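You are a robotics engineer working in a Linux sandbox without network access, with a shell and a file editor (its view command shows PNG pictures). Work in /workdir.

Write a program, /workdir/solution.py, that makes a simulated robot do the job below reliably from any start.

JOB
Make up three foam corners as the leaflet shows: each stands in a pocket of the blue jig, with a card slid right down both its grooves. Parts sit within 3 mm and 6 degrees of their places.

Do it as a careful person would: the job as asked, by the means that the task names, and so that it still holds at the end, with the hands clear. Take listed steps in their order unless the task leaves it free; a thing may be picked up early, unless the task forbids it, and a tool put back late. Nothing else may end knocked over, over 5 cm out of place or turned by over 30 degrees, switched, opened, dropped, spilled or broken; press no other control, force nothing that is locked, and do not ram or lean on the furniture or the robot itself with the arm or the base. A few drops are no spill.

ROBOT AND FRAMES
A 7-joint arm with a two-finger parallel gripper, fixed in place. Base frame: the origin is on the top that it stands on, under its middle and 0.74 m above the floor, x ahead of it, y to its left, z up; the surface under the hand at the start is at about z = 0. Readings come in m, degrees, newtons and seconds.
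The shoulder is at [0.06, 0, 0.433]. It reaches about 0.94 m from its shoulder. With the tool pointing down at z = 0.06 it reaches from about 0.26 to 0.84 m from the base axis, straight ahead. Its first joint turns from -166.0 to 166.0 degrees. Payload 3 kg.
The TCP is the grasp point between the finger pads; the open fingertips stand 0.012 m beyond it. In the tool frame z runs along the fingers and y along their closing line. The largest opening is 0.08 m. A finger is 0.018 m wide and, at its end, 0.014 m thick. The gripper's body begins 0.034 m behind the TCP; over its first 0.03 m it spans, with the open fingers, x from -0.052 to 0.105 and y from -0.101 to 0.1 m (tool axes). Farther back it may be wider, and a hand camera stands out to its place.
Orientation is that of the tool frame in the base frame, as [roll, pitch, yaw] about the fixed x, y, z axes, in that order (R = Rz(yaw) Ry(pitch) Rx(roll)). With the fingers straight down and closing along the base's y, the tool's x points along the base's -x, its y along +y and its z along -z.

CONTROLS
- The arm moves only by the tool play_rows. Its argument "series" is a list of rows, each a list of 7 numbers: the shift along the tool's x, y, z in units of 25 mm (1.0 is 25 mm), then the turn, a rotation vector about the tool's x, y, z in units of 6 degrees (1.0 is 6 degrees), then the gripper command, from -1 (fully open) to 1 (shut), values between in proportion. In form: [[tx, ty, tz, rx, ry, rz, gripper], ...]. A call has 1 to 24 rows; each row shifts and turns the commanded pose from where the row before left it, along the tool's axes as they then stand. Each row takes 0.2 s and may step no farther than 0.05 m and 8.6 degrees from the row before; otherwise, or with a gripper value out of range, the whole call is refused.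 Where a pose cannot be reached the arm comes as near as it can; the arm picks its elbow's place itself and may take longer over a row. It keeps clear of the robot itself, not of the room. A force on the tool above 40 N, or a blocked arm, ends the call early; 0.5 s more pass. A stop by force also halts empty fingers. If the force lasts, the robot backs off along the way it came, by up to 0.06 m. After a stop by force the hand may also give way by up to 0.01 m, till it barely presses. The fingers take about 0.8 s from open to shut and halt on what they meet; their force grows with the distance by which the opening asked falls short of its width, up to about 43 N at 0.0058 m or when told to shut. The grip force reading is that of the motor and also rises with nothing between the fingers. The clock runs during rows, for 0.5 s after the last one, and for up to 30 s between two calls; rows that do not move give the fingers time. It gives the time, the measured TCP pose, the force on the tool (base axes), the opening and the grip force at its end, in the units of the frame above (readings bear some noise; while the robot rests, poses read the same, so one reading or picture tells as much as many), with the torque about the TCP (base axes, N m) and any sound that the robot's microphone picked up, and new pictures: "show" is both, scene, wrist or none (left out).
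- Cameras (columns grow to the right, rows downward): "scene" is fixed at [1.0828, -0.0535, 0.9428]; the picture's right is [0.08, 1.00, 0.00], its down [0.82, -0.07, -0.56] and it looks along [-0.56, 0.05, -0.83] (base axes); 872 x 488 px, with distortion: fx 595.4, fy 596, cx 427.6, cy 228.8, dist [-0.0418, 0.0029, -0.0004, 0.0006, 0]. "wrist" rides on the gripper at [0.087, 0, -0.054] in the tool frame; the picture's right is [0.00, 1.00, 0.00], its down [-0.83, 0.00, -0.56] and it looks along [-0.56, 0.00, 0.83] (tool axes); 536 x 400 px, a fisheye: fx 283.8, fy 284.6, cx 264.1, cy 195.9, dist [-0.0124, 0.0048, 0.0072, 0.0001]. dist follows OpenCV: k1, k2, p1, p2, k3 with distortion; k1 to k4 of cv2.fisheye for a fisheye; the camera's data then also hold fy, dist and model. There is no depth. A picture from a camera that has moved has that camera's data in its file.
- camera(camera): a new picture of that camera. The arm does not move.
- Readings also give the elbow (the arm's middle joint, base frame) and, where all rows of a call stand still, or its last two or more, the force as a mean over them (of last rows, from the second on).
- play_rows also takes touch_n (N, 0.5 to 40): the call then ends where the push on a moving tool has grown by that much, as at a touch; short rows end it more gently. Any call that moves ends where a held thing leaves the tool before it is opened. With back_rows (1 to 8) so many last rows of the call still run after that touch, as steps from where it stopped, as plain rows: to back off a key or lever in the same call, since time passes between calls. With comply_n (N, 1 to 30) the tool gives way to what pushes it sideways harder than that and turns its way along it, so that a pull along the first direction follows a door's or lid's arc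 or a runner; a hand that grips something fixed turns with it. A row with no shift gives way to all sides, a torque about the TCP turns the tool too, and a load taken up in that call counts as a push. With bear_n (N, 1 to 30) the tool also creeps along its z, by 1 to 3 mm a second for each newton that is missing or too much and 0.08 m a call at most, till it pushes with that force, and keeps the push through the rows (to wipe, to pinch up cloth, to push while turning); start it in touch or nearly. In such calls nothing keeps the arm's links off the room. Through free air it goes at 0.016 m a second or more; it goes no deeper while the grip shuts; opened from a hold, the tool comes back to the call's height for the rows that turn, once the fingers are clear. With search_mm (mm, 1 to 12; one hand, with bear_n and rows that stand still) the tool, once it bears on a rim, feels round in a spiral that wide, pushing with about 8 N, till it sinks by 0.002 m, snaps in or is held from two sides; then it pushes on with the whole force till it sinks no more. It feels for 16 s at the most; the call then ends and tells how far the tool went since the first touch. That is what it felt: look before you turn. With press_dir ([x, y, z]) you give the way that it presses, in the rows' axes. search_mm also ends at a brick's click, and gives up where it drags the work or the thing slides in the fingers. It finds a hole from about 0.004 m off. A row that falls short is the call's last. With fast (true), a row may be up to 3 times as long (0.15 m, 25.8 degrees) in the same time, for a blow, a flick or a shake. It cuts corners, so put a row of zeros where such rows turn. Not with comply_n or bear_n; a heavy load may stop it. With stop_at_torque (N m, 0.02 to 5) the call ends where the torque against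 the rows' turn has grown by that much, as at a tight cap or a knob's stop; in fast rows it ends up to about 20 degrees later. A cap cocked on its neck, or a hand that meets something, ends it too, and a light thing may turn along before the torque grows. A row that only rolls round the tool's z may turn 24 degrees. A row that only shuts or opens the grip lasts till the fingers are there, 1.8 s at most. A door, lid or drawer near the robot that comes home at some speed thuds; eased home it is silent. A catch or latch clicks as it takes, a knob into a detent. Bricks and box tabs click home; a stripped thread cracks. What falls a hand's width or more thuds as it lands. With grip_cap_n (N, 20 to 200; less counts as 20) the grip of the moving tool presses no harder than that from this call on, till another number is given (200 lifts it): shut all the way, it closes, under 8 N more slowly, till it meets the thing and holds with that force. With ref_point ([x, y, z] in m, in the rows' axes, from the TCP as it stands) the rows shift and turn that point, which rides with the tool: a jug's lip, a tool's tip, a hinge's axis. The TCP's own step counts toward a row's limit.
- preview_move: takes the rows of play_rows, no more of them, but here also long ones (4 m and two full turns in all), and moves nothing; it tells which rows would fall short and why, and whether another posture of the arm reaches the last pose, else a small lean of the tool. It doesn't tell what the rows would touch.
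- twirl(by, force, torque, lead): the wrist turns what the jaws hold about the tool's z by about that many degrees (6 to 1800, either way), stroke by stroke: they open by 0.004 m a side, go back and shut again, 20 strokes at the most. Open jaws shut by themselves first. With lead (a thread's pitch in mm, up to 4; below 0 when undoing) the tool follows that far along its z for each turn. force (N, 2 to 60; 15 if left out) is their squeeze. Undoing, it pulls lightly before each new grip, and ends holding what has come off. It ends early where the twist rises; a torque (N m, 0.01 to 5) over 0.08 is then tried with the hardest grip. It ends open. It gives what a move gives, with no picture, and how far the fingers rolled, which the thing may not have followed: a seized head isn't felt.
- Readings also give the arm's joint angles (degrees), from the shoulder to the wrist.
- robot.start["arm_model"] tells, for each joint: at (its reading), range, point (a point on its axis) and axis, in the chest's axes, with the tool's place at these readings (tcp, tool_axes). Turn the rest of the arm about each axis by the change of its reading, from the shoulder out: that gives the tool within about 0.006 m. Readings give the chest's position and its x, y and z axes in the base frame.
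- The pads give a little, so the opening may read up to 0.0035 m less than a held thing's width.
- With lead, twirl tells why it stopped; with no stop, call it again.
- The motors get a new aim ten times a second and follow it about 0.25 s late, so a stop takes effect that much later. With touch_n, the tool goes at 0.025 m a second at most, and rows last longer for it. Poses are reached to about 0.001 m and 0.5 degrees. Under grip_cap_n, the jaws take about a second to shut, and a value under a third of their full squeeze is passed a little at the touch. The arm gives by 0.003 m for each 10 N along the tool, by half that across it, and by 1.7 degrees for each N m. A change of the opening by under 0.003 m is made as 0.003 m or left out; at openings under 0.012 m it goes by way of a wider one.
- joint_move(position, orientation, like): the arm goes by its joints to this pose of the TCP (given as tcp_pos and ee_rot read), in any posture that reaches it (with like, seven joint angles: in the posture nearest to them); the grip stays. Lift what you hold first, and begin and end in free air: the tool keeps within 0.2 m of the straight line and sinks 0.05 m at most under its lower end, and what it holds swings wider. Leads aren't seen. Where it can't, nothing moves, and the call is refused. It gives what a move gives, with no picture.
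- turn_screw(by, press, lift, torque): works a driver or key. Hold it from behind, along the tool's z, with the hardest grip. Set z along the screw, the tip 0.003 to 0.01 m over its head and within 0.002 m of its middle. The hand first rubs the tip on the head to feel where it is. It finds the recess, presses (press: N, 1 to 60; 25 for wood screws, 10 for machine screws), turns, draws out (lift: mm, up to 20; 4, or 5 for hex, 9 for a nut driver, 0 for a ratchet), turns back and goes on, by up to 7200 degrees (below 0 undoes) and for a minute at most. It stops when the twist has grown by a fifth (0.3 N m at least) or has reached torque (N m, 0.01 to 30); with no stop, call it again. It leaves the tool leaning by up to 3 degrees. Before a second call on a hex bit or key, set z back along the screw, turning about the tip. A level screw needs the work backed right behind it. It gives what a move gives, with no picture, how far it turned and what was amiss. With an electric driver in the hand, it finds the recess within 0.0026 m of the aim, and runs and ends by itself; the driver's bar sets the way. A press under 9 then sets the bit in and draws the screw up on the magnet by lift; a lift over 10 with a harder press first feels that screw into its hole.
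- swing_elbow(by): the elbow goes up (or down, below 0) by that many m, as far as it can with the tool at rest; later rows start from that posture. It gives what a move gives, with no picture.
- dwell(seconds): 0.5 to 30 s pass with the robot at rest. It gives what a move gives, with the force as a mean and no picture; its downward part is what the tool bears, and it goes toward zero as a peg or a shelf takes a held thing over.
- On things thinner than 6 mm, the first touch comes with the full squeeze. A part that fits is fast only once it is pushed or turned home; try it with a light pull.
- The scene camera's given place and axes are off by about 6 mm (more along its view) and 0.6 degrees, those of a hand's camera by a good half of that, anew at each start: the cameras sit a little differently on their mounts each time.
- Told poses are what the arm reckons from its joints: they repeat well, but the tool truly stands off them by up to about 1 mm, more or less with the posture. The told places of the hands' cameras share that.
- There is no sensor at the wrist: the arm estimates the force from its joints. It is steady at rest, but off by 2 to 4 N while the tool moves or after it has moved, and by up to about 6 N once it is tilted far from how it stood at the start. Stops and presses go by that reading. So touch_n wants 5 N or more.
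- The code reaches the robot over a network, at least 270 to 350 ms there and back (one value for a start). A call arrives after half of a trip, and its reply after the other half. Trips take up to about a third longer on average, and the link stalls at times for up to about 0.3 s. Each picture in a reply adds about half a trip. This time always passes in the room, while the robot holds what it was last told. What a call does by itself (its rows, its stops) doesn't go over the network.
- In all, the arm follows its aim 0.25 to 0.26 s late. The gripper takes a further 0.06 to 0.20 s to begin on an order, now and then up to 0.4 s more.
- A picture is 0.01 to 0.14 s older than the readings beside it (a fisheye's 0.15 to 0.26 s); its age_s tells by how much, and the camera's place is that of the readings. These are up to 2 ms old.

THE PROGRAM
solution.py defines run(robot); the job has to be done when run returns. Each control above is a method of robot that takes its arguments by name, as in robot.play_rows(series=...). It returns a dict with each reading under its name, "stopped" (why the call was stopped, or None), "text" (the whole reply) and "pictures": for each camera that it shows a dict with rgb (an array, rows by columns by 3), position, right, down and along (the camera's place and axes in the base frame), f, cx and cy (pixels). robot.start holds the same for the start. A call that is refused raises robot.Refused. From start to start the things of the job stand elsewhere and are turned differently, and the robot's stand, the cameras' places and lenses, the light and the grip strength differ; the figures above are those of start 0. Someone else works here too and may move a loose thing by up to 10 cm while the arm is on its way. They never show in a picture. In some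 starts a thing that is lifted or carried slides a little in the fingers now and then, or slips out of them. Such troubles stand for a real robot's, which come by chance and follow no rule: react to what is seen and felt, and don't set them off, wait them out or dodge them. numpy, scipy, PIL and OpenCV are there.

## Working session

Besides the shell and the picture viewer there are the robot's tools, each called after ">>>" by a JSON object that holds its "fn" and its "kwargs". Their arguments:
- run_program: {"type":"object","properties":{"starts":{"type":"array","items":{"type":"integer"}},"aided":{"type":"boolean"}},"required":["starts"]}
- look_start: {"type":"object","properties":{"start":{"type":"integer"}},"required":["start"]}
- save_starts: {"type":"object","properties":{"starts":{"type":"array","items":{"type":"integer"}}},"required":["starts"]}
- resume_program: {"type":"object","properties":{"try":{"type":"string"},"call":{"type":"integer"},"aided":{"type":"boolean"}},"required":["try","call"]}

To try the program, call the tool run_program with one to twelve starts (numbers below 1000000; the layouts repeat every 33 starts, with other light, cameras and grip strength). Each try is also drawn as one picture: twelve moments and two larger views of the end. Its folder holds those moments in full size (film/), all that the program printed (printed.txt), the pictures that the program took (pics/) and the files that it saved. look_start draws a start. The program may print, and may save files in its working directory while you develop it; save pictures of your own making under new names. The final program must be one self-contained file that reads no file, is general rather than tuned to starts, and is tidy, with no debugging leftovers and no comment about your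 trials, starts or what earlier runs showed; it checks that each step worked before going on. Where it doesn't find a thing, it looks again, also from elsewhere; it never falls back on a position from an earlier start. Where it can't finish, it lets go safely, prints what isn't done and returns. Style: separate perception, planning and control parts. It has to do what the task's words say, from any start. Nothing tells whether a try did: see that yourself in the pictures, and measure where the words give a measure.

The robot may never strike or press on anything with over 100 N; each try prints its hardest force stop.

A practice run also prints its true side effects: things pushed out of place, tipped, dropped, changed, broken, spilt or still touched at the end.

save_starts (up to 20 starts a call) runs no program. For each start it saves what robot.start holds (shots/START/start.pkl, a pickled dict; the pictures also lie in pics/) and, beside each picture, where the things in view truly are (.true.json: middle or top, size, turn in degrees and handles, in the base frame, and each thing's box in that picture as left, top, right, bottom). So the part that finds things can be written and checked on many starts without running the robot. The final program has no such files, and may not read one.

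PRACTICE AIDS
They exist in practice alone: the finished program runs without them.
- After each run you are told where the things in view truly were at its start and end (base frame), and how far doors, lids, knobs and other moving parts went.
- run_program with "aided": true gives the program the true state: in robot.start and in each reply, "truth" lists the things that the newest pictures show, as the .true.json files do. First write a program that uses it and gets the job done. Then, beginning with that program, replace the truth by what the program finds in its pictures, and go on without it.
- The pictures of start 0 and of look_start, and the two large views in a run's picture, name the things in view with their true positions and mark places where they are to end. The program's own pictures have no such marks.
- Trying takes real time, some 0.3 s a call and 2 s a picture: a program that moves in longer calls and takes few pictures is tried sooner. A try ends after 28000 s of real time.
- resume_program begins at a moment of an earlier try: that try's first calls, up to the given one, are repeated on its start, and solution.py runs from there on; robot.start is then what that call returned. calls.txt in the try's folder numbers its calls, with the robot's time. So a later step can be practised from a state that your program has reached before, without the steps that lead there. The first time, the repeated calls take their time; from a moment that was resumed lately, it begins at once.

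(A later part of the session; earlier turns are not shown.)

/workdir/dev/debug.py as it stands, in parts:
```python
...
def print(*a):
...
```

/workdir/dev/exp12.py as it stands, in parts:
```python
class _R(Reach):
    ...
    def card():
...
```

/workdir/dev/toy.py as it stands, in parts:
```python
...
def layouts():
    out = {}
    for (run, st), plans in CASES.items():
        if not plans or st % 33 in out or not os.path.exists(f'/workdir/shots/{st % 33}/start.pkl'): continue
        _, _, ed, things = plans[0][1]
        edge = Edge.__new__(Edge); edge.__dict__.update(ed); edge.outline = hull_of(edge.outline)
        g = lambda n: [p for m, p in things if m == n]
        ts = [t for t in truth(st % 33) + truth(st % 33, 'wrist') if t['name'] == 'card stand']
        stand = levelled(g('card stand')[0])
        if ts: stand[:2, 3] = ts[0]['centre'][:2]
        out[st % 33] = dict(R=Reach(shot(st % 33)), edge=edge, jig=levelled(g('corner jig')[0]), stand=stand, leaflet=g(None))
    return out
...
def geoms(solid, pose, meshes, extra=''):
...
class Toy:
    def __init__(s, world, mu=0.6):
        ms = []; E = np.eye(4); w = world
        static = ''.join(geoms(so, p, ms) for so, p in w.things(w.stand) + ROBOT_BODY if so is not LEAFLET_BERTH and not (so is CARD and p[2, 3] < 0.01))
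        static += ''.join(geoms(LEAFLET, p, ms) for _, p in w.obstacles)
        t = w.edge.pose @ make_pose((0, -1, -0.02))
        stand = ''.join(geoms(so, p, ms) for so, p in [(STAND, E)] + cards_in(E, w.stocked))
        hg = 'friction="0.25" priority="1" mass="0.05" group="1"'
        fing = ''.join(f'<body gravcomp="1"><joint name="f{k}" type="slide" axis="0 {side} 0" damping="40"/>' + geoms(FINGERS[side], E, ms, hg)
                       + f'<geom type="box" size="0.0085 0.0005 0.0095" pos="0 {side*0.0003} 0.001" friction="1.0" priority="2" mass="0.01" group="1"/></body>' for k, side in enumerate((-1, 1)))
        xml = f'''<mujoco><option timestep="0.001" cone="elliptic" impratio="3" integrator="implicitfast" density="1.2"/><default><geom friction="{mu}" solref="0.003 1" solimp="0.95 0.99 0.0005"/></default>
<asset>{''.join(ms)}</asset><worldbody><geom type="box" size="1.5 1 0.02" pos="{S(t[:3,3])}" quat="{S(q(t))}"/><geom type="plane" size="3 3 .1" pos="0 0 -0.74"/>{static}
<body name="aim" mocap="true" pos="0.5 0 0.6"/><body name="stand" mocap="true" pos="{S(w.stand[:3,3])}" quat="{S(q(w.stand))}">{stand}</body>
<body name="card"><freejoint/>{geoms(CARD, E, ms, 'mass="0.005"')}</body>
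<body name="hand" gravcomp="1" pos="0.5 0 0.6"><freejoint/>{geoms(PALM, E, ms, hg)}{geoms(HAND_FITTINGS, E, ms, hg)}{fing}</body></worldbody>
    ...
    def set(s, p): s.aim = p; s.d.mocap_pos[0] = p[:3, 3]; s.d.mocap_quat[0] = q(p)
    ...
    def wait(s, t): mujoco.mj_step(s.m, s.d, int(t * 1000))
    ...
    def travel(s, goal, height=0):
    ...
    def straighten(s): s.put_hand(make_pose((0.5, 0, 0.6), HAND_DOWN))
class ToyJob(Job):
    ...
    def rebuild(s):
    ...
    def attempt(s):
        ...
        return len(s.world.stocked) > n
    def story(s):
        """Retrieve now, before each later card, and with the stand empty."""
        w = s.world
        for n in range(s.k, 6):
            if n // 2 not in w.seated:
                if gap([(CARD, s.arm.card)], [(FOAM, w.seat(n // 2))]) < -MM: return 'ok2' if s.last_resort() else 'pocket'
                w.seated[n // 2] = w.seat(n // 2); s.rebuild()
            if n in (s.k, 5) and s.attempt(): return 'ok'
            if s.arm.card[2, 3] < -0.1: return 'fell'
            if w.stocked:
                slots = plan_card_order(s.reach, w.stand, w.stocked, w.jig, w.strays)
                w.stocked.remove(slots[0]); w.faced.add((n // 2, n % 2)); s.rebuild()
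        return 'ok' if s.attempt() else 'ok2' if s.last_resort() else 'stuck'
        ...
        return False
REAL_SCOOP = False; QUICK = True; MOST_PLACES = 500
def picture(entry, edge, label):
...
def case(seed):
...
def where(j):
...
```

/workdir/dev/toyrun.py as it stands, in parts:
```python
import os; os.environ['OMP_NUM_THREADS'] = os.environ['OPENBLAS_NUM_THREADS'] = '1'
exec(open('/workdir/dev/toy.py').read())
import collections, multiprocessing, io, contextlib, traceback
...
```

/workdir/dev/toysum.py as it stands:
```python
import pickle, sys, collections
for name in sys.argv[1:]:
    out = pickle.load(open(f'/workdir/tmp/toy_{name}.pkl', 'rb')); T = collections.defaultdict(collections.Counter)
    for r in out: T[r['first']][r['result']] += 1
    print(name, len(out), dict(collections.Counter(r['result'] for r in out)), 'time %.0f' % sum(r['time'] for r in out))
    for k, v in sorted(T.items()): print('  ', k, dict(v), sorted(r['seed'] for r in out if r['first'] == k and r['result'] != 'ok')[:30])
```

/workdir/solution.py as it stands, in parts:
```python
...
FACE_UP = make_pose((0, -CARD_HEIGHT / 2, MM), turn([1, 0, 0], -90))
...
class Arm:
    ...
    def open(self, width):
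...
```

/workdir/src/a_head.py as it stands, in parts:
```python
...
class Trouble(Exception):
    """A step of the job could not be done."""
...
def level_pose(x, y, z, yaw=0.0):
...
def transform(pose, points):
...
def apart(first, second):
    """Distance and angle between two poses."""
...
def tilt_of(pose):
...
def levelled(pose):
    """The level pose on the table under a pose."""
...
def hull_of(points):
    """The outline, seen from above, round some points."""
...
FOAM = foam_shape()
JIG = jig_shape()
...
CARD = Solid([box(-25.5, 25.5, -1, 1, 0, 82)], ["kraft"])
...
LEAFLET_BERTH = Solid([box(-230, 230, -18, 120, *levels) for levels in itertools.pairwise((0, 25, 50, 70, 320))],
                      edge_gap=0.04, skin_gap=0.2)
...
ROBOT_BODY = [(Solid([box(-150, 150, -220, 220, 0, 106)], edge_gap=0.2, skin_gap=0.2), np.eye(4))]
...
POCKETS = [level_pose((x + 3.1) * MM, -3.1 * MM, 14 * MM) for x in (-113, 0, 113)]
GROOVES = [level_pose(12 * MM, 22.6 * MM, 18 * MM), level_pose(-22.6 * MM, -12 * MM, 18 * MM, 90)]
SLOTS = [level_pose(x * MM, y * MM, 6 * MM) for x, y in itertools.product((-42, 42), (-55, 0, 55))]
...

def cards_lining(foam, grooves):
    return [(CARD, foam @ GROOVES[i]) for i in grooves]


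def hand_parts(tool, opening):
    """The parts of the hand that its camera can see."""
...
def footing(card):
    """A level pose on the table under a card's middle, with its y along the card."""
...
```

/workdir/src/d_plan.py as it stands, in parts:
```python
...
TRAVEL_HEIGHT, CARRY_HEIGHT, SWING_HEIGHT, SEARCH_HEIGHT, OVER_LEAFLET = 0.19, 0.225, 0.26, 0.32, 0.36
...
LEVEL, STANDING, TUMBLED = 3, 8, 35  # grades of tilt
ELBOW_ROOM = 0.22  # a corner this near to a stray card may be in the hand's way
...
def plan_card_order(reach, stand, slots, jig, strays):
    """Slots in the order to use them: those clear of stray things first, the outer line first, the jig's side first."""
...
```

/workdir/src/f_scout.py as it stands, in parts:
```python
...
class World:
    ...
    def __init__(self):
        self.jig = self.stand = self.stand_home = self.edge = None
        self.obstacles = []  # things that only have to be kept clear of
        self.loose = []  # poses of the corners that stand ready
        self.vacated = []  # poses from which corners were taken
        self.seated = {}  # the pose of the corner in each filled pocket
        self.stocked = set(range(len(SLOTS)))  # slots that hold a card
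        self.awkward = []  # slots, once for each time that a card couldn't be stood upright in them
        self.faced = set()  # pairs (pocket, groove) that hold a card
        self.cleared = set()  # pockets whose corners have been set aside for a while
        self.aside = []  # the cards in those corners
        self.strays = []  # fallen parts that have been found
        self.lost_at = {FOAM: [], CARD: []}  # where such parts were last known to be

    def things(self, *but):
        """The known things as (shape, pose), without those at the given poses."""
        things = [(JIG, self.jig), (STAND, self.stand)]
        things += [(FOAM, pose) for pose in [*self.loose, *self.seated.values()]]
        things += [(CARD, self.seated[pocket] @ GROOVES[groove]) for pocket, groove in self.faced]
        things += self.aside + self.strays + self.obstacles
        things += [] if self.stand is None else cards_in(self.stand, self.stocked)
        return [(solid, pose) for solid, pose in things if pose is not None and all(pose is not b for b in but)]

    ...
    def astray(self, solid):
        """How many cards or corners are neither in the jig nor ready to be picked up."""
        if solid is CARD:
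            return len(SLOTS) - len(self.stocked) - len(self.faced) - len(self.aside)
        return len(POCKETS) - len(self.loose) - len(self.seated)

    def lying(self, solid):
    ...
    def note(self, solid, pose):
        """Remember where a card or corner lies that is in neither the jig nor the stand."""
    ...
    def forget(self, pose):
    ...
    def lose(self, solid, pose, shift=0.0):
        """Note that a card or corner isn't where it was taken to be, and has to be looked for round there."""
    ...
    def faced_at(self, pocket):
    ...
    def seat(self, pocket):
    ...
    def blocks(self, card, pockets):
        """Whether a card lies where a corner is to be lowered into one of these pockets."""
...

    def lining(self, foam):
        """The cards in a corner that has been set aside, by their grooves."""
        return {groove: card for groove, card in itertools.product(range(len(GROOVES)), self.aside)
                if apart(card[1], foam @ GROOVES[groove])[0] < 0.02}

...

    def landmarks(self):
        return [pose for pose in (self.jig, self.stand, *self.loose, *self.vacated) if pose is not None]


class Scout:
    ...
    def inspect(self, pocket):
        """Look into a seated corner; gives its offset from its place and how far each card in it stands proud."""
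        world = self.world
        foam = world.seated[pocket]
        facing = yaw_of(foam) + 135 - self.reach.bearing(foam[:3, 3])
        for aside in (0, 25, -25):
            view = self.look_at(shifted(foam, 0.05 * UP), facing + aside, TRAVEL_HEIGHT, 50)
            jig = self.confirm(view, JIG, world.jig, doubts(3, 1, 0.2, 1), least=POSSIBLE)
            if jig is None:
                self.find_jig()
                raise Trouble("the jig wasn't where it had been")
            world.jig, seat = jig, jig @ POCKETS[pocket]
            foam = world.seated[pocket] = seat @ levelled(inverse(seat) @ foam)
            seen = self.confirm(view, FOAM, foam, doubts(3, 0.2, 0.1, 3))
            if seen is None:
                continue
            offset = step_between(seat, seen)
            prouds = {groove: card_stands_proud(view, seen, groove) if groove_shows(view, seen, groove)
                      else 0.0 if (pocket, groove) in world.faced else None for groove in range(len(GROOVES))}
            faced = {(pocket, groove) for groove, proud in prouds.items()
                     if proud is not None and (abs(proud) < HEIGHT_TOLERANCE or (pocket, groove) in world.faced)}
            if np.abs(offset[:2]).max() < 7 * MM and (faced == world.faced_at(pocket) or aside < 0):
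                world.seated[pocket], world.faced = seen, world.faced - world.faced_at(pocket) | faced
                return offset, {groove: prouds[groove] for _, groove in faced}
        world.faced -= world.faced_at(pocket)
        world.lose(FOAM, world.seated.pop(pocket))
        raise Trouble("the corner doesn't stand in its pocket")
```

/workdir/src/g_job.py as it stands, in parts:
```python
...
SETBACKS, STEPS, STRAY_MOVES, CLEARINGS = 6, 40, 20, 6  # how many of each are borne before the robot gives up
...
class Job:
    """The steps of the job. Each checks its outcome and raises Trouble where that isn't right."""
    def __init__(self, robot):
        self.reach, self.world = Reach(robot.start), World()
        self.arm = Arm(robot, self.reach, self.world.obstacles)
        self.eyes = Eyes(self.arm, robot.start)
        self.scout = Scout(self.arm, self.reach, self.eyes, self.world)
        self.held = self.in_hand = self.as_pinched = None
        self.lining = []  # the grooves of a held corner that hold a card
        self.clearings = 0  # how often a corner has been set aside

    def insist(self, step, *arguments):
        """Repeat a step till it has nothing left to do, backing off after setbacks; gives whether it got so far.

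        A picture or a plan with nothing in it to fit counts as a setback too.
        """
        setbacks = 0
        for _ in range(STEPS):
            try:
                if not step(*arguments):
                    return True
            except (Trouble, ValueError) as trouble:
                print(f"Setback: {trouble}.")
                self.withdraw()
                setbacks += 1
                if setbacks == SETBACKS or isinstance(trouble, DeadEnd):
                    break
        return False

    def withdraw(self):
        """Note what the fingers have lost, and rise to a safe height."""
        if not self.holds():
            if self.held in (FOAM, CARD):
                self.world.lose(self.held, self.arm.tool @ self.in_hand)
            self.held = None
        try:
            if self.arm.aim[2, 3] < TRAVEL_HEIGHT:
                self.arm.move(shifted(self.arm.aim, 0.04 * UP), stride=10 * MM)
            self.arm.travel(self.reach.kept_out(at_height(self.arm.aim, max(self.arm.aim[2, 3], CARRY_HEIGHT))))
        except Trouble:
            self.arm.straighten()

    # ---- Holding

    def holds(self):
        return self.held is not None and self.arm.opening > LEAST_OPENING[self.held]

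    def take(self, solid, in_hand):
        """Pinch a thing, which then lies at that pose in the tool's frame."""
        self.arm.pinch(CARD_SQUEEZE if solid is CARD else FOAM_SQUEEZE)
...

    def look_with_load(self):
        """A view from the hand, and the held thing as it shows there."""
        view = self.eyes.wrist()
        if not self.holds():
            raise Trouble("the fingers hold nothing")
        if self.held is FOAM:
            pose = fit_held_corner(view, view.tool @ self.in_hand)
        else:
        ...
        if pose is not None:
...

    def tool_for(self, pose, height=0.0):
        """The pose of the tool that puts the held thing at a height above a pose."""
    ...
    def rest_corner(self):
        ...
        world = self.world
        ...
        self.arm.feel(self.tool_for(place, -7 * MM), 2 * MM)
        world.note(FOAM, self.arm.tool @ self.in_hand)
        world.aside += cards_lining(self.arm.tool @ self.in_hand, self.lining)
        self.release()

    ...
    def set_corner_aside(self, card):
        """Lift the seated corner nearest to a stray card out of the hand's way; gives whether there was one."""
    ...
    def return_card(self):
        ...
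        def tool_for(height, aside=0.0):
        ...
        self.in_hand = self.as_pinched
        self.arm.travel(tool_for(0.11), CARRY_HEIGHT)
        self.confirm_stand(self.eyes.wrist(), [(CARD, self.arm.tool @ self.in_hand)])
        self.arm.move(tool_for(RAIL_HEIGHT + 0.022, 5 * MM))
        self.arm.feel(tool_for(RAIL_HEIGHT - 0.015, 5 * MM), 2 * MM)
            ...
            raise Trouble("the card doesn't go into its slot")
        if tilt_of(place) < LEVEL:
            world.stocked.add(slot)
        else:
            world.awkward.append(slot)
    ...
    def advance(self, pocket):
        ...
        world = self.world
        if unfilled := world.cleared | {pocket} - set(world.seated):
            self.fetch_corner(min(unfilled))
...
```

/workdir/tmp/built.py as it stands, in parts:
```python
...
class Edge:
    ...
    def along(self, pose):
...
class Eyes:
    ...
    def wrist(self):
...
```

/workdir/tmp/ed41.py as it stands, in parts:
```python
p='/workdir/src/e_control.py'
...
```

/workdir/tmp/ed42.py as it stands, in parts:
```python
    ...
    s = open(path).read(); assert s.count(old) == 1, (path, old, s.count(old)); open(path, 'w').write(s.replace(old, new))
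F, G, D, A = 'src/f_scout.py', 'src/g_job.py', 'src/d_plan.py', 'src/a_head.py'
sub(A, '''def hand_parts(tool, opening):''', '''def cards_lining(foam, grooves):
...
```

```bash
cd /workdir && cat > tmp/ed43.py <<'EOF'
def sub(path, old, new):
    s = open(path).read(); assert s.count(old) == 1, (path, old, s.count(old)); open(path, 'w').write(s.replace(old, new))
F, G, D, A = 'src/f_scout.py', 'src/g_job.py', 'src/d_plan.py', 'src/a_head.py'
sub(A, '''def cards_lining(foam, grooves):
    return [(CARD, foam @ GROOVES[i]) for i in grooves]


''', '')
sub(F, '''        self.aside = []  # the cards in those corners
''', '''        self.rested = []  # poses at which corners were put down, each with the grooves that hold a card
''')
sub(F, '''        things += [(FOAM, pose) for pose in [*self.loose, *self.seated.values()]]
        things += [(CARD, self.seated[pocket] @ GROOVES[groove]) for pocket, groove in self.faced]
        things += self.aside + self.strays + self.obstacles
''', '''        for foam in self.standing():
            things += [(FOAM, foam)] + [(CARD, foam @ GROOVES[groove]) for groove in self.lining(foam)]
        things += self.strays + self.obstacles
''')
sub(F, '''            return len(SLOTS) - len(self.stocked) - len(self.faced) - len(self.aside)
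        return len(POCKETS) - len(self.loose) - len(self.seated)
''', '''            return len(SLOTS) - len(self.stocked) - sum(len(self.lining(foam)) for foam in self.standing())
        return len(POCKETS) - len(self.standing())

    def standing(self):
        return [*self.loose, *self.seated.values()]

    def lining(self, foam):
        """The grooves of a standing corner that hold a card."""
        return ([groove for pocket, groove in self.faced if self.seated[pocket] is foam]
                or next((grooves for pose, grooves in self.rested[::-1] if apart(pose, foam)[0] < 0.02), []))
''')
s = open(F).read(); a, b = s.index('''    def lining(self, foam):
        """The cards in a corner that has been set aside'''), s.index('    def landmarks(self):')
s = s[:a] + '''    def unseat(self, pocket):
        """Note that a pocket is empty again; gives the pose of the corner that stood in it."""
        self.faced -= self.faced_at(pocket)
        return self.seated.pop(pocket)

    def take_corner(self, foam):
        """Note that a corner has been taken from its place, in the jig or not; gives its grooves that hold a card."""
        lining = self.lining(foam)
        for pocket in [pocket for pocket, pose in self.seated.items() if pose is foam]:
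            self.unseat(pocket)
            self.cleared.add(pocket)
        self.forget(foam)
        return lining

''' + s[b:]
open(F, 'w').write(s)
sub(F, '''        world.faced -= world.faced_at(pocket)
        world.lose(FOAM, world.seated.pop(pocket))
''', '''        world.lose(FOAM, world.unseat(pocket))
''')
sub(G, '''        world.note(FOAM, self.arm.tool @ self.in_hand)
        world.aside += cards_lining(self.arm.tool @ self.in_hand, self.lining)
''', '''        world.note(FOAM, self.arm.tool @ self.in_hand)
        world.rested.append((self.arm.tool @ self.in_hand, self.lining))
''')
sub(G, "unfilled := world.cleared | {pocket} - set(world.seated)", "unfilled := (world.cleared | {pocket}) - set(world.seated)")
EOF
python3 tmp/ed43.py && cat > dev/inject_aside.py <<'EOF'


# ---- test: set corners aside and put them back
_fw = Job.face_wall; _DONE = []
def _fw2(s, pocket, groove):
    if (pocket, groove) in ((1, 1), (2, 1)) and (pocket, groove) not in _DONE:
        _DONE.append((pocket, groove))
        for k in range(2):
            fake = s.world.seat(1) @ level_pose(0, -0.07 if pocket == 1 else 0.08, -0.014) @ FACE_UP
            s.world.strays.append((CARD, fake))
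            try: print('Done aside', s.set_corner_aside(fake), [(p[:2, 3] * 1e3).round().tolist() for p, _ in s.world.rested[-1:]])
            finally: s.world.forget(fake)
        return
    _fw(s, pocket, groove)
Job.face_wall = _fw2
EOF
cat src/*.py dev/debug.py dev/inject_aside.py > solution.py; python3 dev/lint.py | grep -v TIGHT
```

```text
UNUSED ['run']
DUP set()
NODOC ['merits', 'merits', 'line_up', 'line_up']
2971 lines
```

>>> {"fn": "run_program", "kwargs": {"starts": [1,8,14,20], "aided": true}}

```text
start 1: the program ran to its end; ended at 927 s after 441 calls; force stops 0; side effects: none; picture: runs/066_start1/film.png
truly, at the start (base frame, m): corner jig middle [0.388, 0.298, 0.015], turned -55.0 degrees; grooved foam corner middle [0.742, 0.226, 0.056], turned -177.0 degrees; kraft facing card middle [0.117, 0.344, 0.047], turned 180.0 degrees; kraft facing card middle [0.117, 0.285, 0.047], turned 180.0 degrees; grooved foam corner middle [0.616, 0.23, 0.056], turned -89.0 degrees; kraft facing card middle [0.117, 0.234, 0.047], turned 180.0 degrees; kraft facing card middle [0.033, 0.34, 0.047], turned 180.0 degrees; grooved foam corner middle [0.701, 0.424, 0.055], turned 18.0 degrees; kraft facing card middle [0.033, 0.285, 0.047], turned 180.0 degrees; kraft facing card middle [0.033, 0.23, 0.047], turned 180.0 degrees; card stand middle [0.075, 0.287, 0.012], turned 180.0 degrees
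truly, at the end (base frame, m): corner jig middle [0.388, 0.298, 0.015], turned -55.0 degrees; grooved foam corner middle [0.323, 0.386, 0.064], turned -55.0 degrees; kraft facing card middle [0.411, 0.298, 0.073], turned 124.0 degrees; kraft facing card middle [0.349, 0.391, 0.073], turned 125.0 degrees; grooved foam corner middle [0.386, 0.293, 0.064], turned -56.0 degrees; kraft facing card middle [0.364, 0.307, 0.073], turned 34.0 degrees; grooved foam corner middle [0.452, 0.2, 0.064], turned -55.0 degrees; kraft facing card middle [0.301, 0.399, 0.073], turned 35.0 degrees; kraft facing card middle [0.428, 0.213, 0.073], turned 35.0 degrees; card stand middle [0.077, 0.288, 0.012], turned 180.0 degrees
20 Setback: the corner isn't where it was.
28 Done foam v3/11 0.87 [646. 283.  56.] t0 n90 [([701, 424, 55], 5)]
171 Done aside True [[588.0, 269.0]]
190 Done aside True [[549.0, 387.0]]
329 Done aside True [[715.0, 295.0]]
348 Done aside True [[674.0, 412.0]]
441 Done: three corners are made up.

start 8: the program ran to its end; ended at 1168 s after 560 calls; force stops 0; side effects: none; picture: runs/066_start8/film.png
truly, at the start (base frame, m): corner jig middle [0.549, -0.054, 0.015], turned -134.0 degrees; grooved foam corner middle [0.759, -0.392, 0.056], turned 123.0 degrees; kraft facing card middle [0.438, 0.127, 0.047], turned 140.0 degrees; kraft facing card middle [0.401, 0.082, 0.047], turned 140.0 degrees; grooved foam corner middle [0.699, -0.282, 0.056], turned -149.0 degrees; kraft facing card middle [0.367, 0.043, 0.047], turned 140.0 degrees; kraft facing card middle [0.372, 0.178, 0.047], turned 140.0 degrees; grooved foam corner middle [0.882, -0.252, 0.057], turned -95.0 degrees; kraft facing card middle [0.337, 0.136,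 0.047], turned 140.0 degrees; kraft facing card middle [0.301, 0.094, 0.047], turned 140.0 degrees; card stand middle [0.37, 0.11, 0.012], turned 140.0 degrees; corner leaflet middle [0.317, -0.32, 0.133], turned 127.0 degrees
truly, at the end (base frame, m): corner jig middle [0.549, -0.054, 0.015], turned -134.0 degrees; grooved foam corner middle [0.545, -0.055, 0.064], turned -133.0 degrees; kraft facing card middle [0.633, 0.003, 0.073], turned 46.0 degrees; kraft facing card middle [0.555, -0.079, 0.073], turned 47.0 degrees; grooved foam corner middle [0.623, 0.027, 0.064], turned -134.0 degrees; kraft facing card middle [0.476, -0.16, 0.073], turned 46.0 degrees; kraft facing card middle [0.632, 0.051, 0.073], turned 136.0 degrees; grooved foam corner middle [0.466, -0.136, 0.064], turned -134.0 degrees; kraft facing card middle [0.554, -0.031, 0.073], turned -43.0 degrees; kraft facing card middle [0.474, -0.111, 0.073], turned -44.0 degrees; card stand middle [0.37, 0.112, 0.012], turned 139.0 degrees
153 Done aside True [[646.0, -229.0]]
170 Done aside True [[725.0, -122.0]]
293 Setback: the card has slid in the fingers.
329 Setback: the fingers found no card in the slot.
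339 Done card v3/79 0.91 [590. 142.   2.] t89 n2 
339 Done nudge0 L0 [550. 105.   9.] > [564. 137.] 0 3s
353 Done card v3/82 0.89 [602. 160.   1.] t91 n2 
354 Done SIDE
354 Done scoop lean 47 slant 90
379 Done card v3/86 0.93 [485. 191.  27.] t90 n89 
380 Done scoop lean 35 slant 55
456 Done aside True [[722.0, -330.0]]
473 Done aside True [[594.0, -360.0]]
560 Done: three corners are made up.

start 14: the program ran to its end; ended at 944 s after 434 calls; force stops 0; side effects: none; picture: runs/066_start14/film.png
truly, at the start (base frame, m): corner jig middle [0.429, 0.357, 0.015], turned 140.0 degrees; grooved foam corner middle [0.87, 0.263, 0.056], turned 119.0 degrees; kraft facing card middle [0.167, 0.394, 0.047], turned 180.0 degrees; kraft facing card middle [0.167, 0.335, 0.047], turned 180.0 degrees; grooved foam corner middle [0.682, 0.277, 0.056], turned -88.0 degrees; kraft facing card middle [0.167, 0.284, 0.047], turned 180.0 degrees; kraft facing card middle [0.083, 0.39, 0.047], turned 180.0 degrees; grooved foam corner middle [0.745, 0.401, 0.056], turned 93.0 degrees; kraft facing card middle [0.083, 0.335, 0.047], turned 180.0 degrees; kraft facing card middle [0.083, 0.28, 0.047], turned 180.0 degrees; card stand middle [0.125, 0.337, 0.012], turned 180.0 degrees; corner leaflet middle [0.426, 0.001, 0.133], turned -166.0 degrees
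truly, at the end (base frame, m): corner jig middle [0.429, 0.357, 0.015], turned 140.0 degrees; grooved foam corner middle [0.343, 0.434, 0.064], turned 140.0 degrees; kraft facing card middle [0.491, 0.277, 0.073], turned 140.0 degrees; kraft facing card middle [0.405, 0.349, 0.073], turned 140.0 degrees; grooved foam corner middle [0.515, 0.288, 0.064], turned 140.0 degrees; kraft facing card middle [0.319, 0.423, 0.073], turned 140.0 degrees; kraft facing card middle [0.54, 0.281, 0.073], turned 50.0 degrees; grooved foam corner middle [0.429, 0.361, 0.064], turned 140.0 degrees; kraft facing card middle [0.454, 0.353, 0.073], turned 50.0 degrees; kraft facing card middle [0.368, 0.428, 0.073], turned 50.0 degrees; card stand middle [0.125, 0.336, 0.012], turned 179.0 degrees
161 Done aside True [[728.0, 361.0]]
180 Done aside True [[665.0, 239.0]]
320 Done aside True [[628.0, 386.0]]
339 Done aside True [[664.0, 238.0]]
434 Done: three corners are made up.

start 20: the program ran to its end; ended at 915 s after 430 calls; force stops 0; side effects: none; picture: runs/066_start20/film.png
truly, at the start (base frame, m): corner jig middle [0.448, 0.305, 0.015], turned 144.0 degrees; grooved foam corner middle [0.858, 0.225, 0.056], turned -176.0 degrees; kraft facing card middle [0.217, 0.344, 0.047], turned 180.0 degrees; kraft facing card middle [0.217, 0.285, 0.047], turned 180.0 degrees; grooved foam corner middle [0.732, 0.227, 0.056], turned -88.0 degrees; kraft facing card middle [0.217, 0.234, 0.047], turned 180.0 degrees; kraft facing card middle [0.133, 0.34, 0.047], turned 180.0 degrees; grooved foam corner middle [0.779, 0.422, 0.055], turned 50.0 degrees; kraft facing card middle [0.133, 0.285, 0.047], turned 180.0 degrees; kraft facing card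 middle [0.133, 0.23, 0.047], turned 180.0 degrees; card stand middle [0.175, 0.287, 0.012], turned 180.0 degrees
truly, at the end (base frame, m): corner jig middle [0.448, 0.305, 0.015], turned 144.0 degrees; grooved foam corner middle [0.448, 0.309, 0.064], turned 144.0 degrees; kraft facing card middle [0.516, 0.229, 0.073], turned 144.0 degrees; kraft facing card middle [0.425, 0.296, 0.073], turned 144.0 degrees; grooved foam corner middle [0.539, 0.242, 0.064], turned 144.0 degrees; kraft facing card middle [0.334, 0.364, 0.073], turned 144.0 degrees; kraft facing card middle [0.564, 0.236, 0.073], turned 54.0 degrees; grooved foam corner middle [0.357, 0.377, 0.064], turned 144.0 degrees; kraft facing card middle [0.473, 0.304, 0.073], turned 54.0 degrees; kraft facing card middle [0.383, 0.372, 0.073], turned 53.0 degrees; card stand middle [0.174, 0.288, 0.012], turned -180.0 degrees
161 Done aside True [[724.0, 235.0]]
183 Done aside True [[790.0, 143.0]]
319 Done aside True [[648.0, 336.0]]
337 Done aside True [[583.0, 428.0]]
430 Done: three corners are made up.
```

```bash
cd /workdir && awk '$1>=283 && $1<=330' runs/066_start8/trace.txt | grep -E "^[0-9]+ [0-9]+s" | cut -c1-125 | sed -n '1,32p'; grep -n -E "held card|Setback" runs/066_start8/trace.txt | sed -n '9,16p' | cut -c1-150
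```

```text
283 577s picture<wrist<new n1 p[414.3  65.6 190.1] r[179.7, 0.2, -39.7] w22.6 F[0.7, -0.5, 0.8] q[ -24    2   34  163   -5   
284 579s move<pick_card<face_wall n3 p[383.6  60.6 114.9] r[-179.9, -0.2, -39.7] w22.6 F[1.1, -1.4, 0.1] q[ -4  19   2 160 -5
285 582s feel<pick_card<face_wall n9 p[383.3  60.5  80.1] r[-179.9, -0.1, -39.3] w22.6 F[0.0, -1.5, -0.1] q[ 12  28 -13 156 -
286 583s pinch<take<pinch_card n2 p[383.2  60.3  80.2] r[-180.0, -0.1, -39.3] w1.5 F[0.0, -1.7, 0.1] q[ 12  28 -13 156 -60  -
287 586s move<slide_stand<pick_card n7 p[418.9 103.4  80.1] r[179.9, -0.1, -39.3] w1.5 F[-1.2, -0.8, 0.6] q[  3  29   2 150 -
288 587s move<draw_card<pick_card n3 p[418.6 103.2 104.8] r[-179.9, -0.1, -39.3] w0.4 F[0.0, -1.8, -0.6] q[ -4  24   9 153 -4
289 589s feel<draw_card<pick_card n7 p[418.6 103.7  95.8] r[-180.0, -0.1, -39.3] w0.4 F[-0.1, -1.0, 1.4] q[ -1  26   7 152 -5
290 590s feel<draw_card<pick_card n1 p[418.7 103.1  98.5] r[-180.0, -0.1, -39.4] w0.4 F[0.3, -0.8, 0.5] q[ -2  25   8 152 -50
291 591s feel<draw_card<pick_card n5 p[418.5 103.9  95.7] r[-180.0, -0.1, -39.3] w0.4 F[0.1, -2.1, 1.1] q[ -1  26   7 152 -51
292 593s open<release<draw_card n2 p[418.5 103.8  95.7] r[-180.0, -0.1, -39.3] w10.4 F[0.0, -2.0, 0.8] q[ -1  26   7 152 -51 
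293 594s move<release<draw_card n3 p[418.7 102.9 140.6] r[-180.0, -0.1, -39.4] w10.4 F[1.3, -1.2, 0.4] q[-15  16  22 157 -38 
294 596s move<withdraw<insist n5 p[418.8 103.6 180.9] r[-180.0, -0.1, -39.3] w10.4 F[1.2, -0.8, 0.2] q[ -28    7   39  160  -
295 597s move<travel<withdraw n3 p[418.3 102.9 224.7] r[-179.9, -0.1, -39.3] w10.4 F[1.3, -0.9, 0.3] q[ -30   -6   48  161   
296 598s raise_elbow<travel<withdraw n0 p[418.5 103.2 224.8] r[-180.0, -0.1, -39.3] w10.4 F[1.4, -1.0, 0.3] q[ -30   -6   48 
297 603s move<travel<look_at n20 p[ 414.5 -134.7  189.9] r[179.9, 5.7, -179.9] w10.4 F[0.8, 0.4, 0.3] q[-52   4  29 163   0  
298 604s picture<wrist<new n1 p[ 413.8 -134.9  189.6] r[179.9, 5.6, -179.7] w10.4 F[0.6, 0.4, 0.4] q[-52   4  29 163   0   8 
299 607s open<pick_card<face_wall n2 p[ 413.8 -134.9  189.5] r[179.9, 5.6, -179.7] w22.2 F[0.5, 0.4, 0.3] q[-52   4  29 163  
300 612s move<travel<pick_card n22 p[419.1 104.3 190.5] r[179.9, -0.2, -39.3] w22.2 F[0.1, -1.7, 0.0] q[ -44    7   56  160  
301 613s raise_elbow<travel<pick_card n0 p[419.1 104.1 190.5] r[-180.0, -0.2, -39.5] w22.2 F[0.0, -1.7, -0.1] q[ -44    7   5
302 614s picture<wrist<new n1 p[419.2 104.1 190.5] r[-180.0, -0.2, -39.5] w22.2 F[0.1, -1.7, -0.1] q[ -44    7   56  160  -20
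303 616s move<pick_card<face_wall n2 p[418.  104.1 114.2] r[-179.9, 0.1, -38.3] w22.2 F[0.5, -1.7, 0.0] q[-19  24  23 152 -59
304 619s feel<pick_card<face_wall n9 p[418.2 103.9  79.7] r[-179.9, 0.1, -38.4] w22.2 F[-0.5, -1.4, 0.6] q[-11  31  14 148 -7
305 620s pinch<take<pinch_card n2 p[418.1 103.8  79.9] r[-179.9, 0.1, -37.8] w1.5 F[-0.5, -1.1, 0.4] q[-11  31  14 148 -70   
306 622s move<draw_card<pick_card n3 p[418.3 103.7 104.6] r[-179.9, 0.1, -37.9] w1.5 F[1.5, -1.5, 0.1] q[-17  26  20 151 -62 
307 624s move<draw_card<pick_card n5 p[433.4 123.4 177.7] r[-179.9, 0.1, -37.9] w0.7 F[0.9, -1.8, -1.6] q[ -36   13   47  155
308 626s move<withdraw<insist n5 p[434.  123.7 218.3] r[-179.9, 0.1, -37.8] w0.7 F[0.6, 0.4, 1.0] q[ -50    0   68  157    0 
309 628s move<straighten<travel n7 p[561.1 165.7 336.1] r[179.9, 0.2, -37.9] w0.0 F[1.5, -2.8, -0.2] q[ -48   10   67  129  -
310 629s raise_elbow<straighten<travel n0 p[561.1 165.6 336. ] r[-179.9, 0.1, -37.8] w0.0 F[1.7, -2.7, 0.4] q[ -48    9   68 
311 632s straighten<travel<withdraw n0 p[629.7 189.  399.3] r[180.0, 0.0, -38.0] w0.0 F[0.8, -0.7, -0.2] q[  17   11    1  11
312 634s move<travel<withdraw n7 p[433.8 122.8 225.7] r[-179.8, 0.0, -38.1] w0.0 F[1.3, -1.7, 1.4] q[  16   -1    2  158    0
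313 636s move<travel<return_card n5 p[486.6 191.  190.6] r[180.0, 0.0, -38.1] w0.0 F[0.0, -0.5, 1.0] q[  20   14    4  144   
314 637s picture<wrist<new n1 p[486.6 190.5 190.1] r[180.0, 0.0, -38.1] w0.0 F[-0.3, -0.8, 0.5] q[  20   14    4  144   -2   
510:Setback: the card has slid in the fingers.
532:Setback: the card has slid in the fingers.
564:Setback: the fingers found no card in the slot.
683:   held card moved [-5.2 -0.2  1.2] [0. 0. 0.]  err [-0.8  0.1  0.8] 0.3
688:   held card moved [-5.1 -0.2  1.3] [0. 0. 0.]  err [-0.9 -0.7  1.7] 0.3
869:   held card moved [ 1. -0.  1.] [0. 0. 0.]  err [-0.8  0.2  0.9] 0.1
874:   held card moved [ 0.3 -0.3  0.7] [0. 0. 0.]  err [ 0.3  0.  -0.3] 0.0
```

```bash
cd /workdir && cat > tmp/ed44.py <<'EOF'
def sub(path, old, new):
    s = open(path).read(); assert s.count(old) == 1, (path, old, s.count(old)); open(path, 'w').write(s.replace(old, new))
G = 'src/g_job.py'
sub(G, '''        """Note what the fingers have lost, and rise to a safe height."""
        if not self.holds():
            if self.held in (FOAM, CARD):
                self.world.lose(self.held, self.arm.tool @ self.in_hand)
            self.held = None
        try:
''', '''        """Rise to a safe height, noting what the fingers have lost before or lose on the way."""
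        self.note_loss()
        try:
''')
sub(G, '''            self.arm.straighten()

    # ---- Holding
''', '''            self.arm.straighten()
        self.note_loss()

    # ---- Holding
''')
sub(G, '''    def take(self, solid, in_hand):''', '''    def check_hold(self):
        if not self.holds():
            raise Trouble("the fingers hold nothing")

    def note_loss(self):
        if not self.holds():
            if self.held in (FOAM, CARD):
                self.world.lose(self.held, self.arm.tool @ self.in_hand)
            self.held = None

    def take(self, solid, in_hand):''')
sub(G, '''        view = self.eyes.wrist()
        if not self.holds():
            raise Trouble("the fingers hold nothing")
''', '''        view = self.eyes.wrist()
        self.check_hold()
''')
sub(G, '''        self.arm.travel(tool_for(0.11), CARRY_HEIGHT)
''', '''        self.arm.travel(tool_for(0.11), CARRY_HEIGHT)
        self.check_hold()
''')
sub(G, '''        if tilt_of(place) < LEVEL:
            world.stocked.add(slot)
''', '''        self.check_hold()
        if tilt_of(place) < LEVEL:
            world.stocked.add(slot)
''')
T = 'dev/toy.py'
sub(T, "for so, p in w.things(w.stand) + ROBOT_BODY if so is not LEAFLET_BERTH and not (so is CARD and p[2, 3] < 0.01))", "for so, p in [(JIG, w.jig)] + ROBOT_BODY)\n        s.order = list(w.seated); foams = ''.join(f'<body mocap=\"true\" pos=\"0 0 0\">' + ''.join(geoms(so, p, ms) for so, p in [(FOAM, f)] + [(CARD, f @ GROOVES[g]) for g in w.lining(f)]) + '</body>' for f in w.seated.values())")
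sub(T, "{stand}</body>\n", "{stand}</body>{foams}\n")
sub(T, "edge.outline = hull_of(edge.outline)\n", "edge.span = (min(edge.span[0], edge.along(levelled(dict(things)['corner jig'])) - 0.33), max(edge.span[1], edge.along(levelled(dict(things)['corner jig'])) + 0.33)); edge.outline = hull_of(np.vstack([edge.outline, transform(edge.pose, [[x, y, 0] for x in edge.span for y in (0, -0.7)])[:, :2]]))\n")
s = open(T).read(); a, b = s.index('    def story(s):'), s.index('REAL_SCOOP = False')
s = s[:a] + '''    clearings = 0
    def set_corner_aside(s, card):
        w = s.world; place = footing(card)
        for p, foam in sorted(w.seated.items(), key=lambda pair: apart(pair[1], place)[0]):
            if s.clearings < CLEARINGS and apart(foam, place)[0] < ELBOW_ROOM:
                s.clearings += 1; s.log[-1][0] = 'aside'; i = 2 + s.arm.order.index(p)
                for z in np.linspace(0, 0.112, 1500): s.arm.d.mocap_pos[i] = [0, 0, z]; s.arm.wait(0.001)
                s.arm.wait(0.5); s.kept[p] = w.faced_at(p); w.take_corner(foam); s.rebuild(); s.arm.wait(1)
                return True
        return False
    def refill(s, pockets):
        w = s.world
        for p in sorted(set(pockets) | w.cleared):
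            if p not in w.seated:
                if w.blocks(s.arm.card, [p]):
                    if s.attempt(): return 'ok'
                    if w.blocks(s.arm.card, [p]): return 'pocket'
                    return s.refill(pockets)
                w.seated[p] = w.seat(p); w.faced |= s.kept.pop(p, set()); w.cleared.discard(p); s.rebuild()
    def story(s):
        """Retrieve now, before each later card, and with the stand empty."""
        w = s.world; s.kept = {}
        for n in range(s.k, 6):
            if r := s.refill([n // 2]): return r
            if n in (s.k, 5) and s.attempt(): return 'ok'
            if s.arm.card[2, 3] < -0.1: return 'fell'
            if r := s.refill([n // 2]): return r
            if w.stocked:
                slots = plan_card_order(s.reach, w.stand, w.stocked, w.jig, w.strays)
                w.stocked.remove(slots[0]); w.faced.add((n // 2, n % 2)); s.rebuild()
        return 'stuck'
''' + s[b:]
open(T, 'w').write(s)
EOF
python3 tmp/ed44.py && cat > tmp/t.py <<'EOF'
exec(open('/workdir/dev/toy.py').read())
hard = [s for s in range(520) if any(k in where(case(s)) for k in ('jig', 'foam'))]
print(len(hard)); open('/workdir/tmp/hard.txt', 'w').write(repr(hard))
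EOF
python3 tmp/t.py && (timeout 500 python3 dev/toyrun.py g "$(cat tmp/hard.txt)"; python3 dev/toysum.py g)
```

```text
Traceback (most recent call last):
  File "/workdir/tmp/t.py", line 1, in <module>
    exec(open('/workdir/dev/toy.py').read())
    ~~~~^^^^^^^^^^^^^^^^^^^^^^^^^^^^^^^^^^^^
  File "<string>", line 192, in <module>
  File "<string>", line 10, in layouts
ValueError: all the input array dimensions except for the concatenation axis must match exactly, but along dimension 1, the array at index 0 has size 3 and the array at index 1 has size 2
```

```bash
cd /workdir; ls; ls dev src tmp | head -150; wc -l src/*.py; cat dev/build.sh
```

```text
__pycache__
dev
pics
runs
shots
solution.py
src
start0
tmp
dev:
base.py
build.sh
cases.py
colours.py
debug.py
ed10.py
ed11.py
ed17.py
ed18.py
ed19.py
ed20.py
ed21.py
ed22.py
ed23.py
ev.sh
exp1.py
exp10.py
exp11.py
exp12.py
exp2.py
exp3.py
exp4.py
exp5.py
exp6.py
exp7.py
exp7b.py
exp8.py
exp9.py
fitgeo.py
geo.py
inject.py
inject_aside.py
lib.py
lint.py
loop.sh
measure.py
mont.py
plinth.py
plinth2.py
rd.py
reach.py
show.py
slides.py
strips.py
sub.py
t1.py
t18.py
t2.py
t3.py
t4.py
t5.py
t6.py
tcard.py
tcard2.py
tcase.py
tcast.py
tedge.py
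telbow.py
tfind.py
tflat.py
theld.py
theld2.py
tkraft.py
tkraft2.py
tleaf.py
tleaf2.py
tloop.py
tlow.py
tmap.py
tnip.py
tnudge.py
topen.py
toy.py
toyrun.py
toyshow.py
toysum.py
tp.py
tpale.py
tpale2.py
tplan.py
tproud.py
tr.sh
tscoop.py
tscoop2.py
tseq.py
tstray.py
ttip.py
ttumble.py
twhite.py
wb.py

src:
a_head.py
b_view.py
c_find.py
c_stray.py
d_plan.py
d_stray.py
e_control.py
f_scout.py
g_job.py

tmp:
a.png
b.png
built.py
cases.pkl
cast.pkl
ctx.pkl
e.py
ed1.py
ed12.py
ed13.py
ed14.py
ed15.py
ed16.py
ed2.py
ed24.py
ed25.py
ed26.py
ed27.py
ed28.py
ed29.py
ed3.py
ed30.py
ed31.py
ed32.py
ed33.py
ed4.py
ed40.py
ed41.py
ed42.py
ed43.py
ed44.py
ed5.py
ed6.py
ed7.py
ed8.py
ed9.py
ends58.png
ends58.txt
final_058.py
geo.pkl
l0.txt
l1.txt
leaf.pkl
loop.txt
loop0.pkl
loop1.pkl
   358 src/a_head.py
   298 src/b_view.py
   274 src/c_find.py
   143 src/c_stray.py
   388 src/d_plan.py
   400 src/d_stray.py
   151 src/e_control.py
   337 src/f_scout.py
   631 src/g_job.py
  2980 total
#!/bin/bash
cd /workdir
if [ "$1" = final ]; then cat src/*.py > solution.py; else cat src/*.py dev/debug.py > solution.py; fi
python3 -c "import ast;ast.parse(open('/workdir/solution.py').read())" && wc -l solution.py
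```

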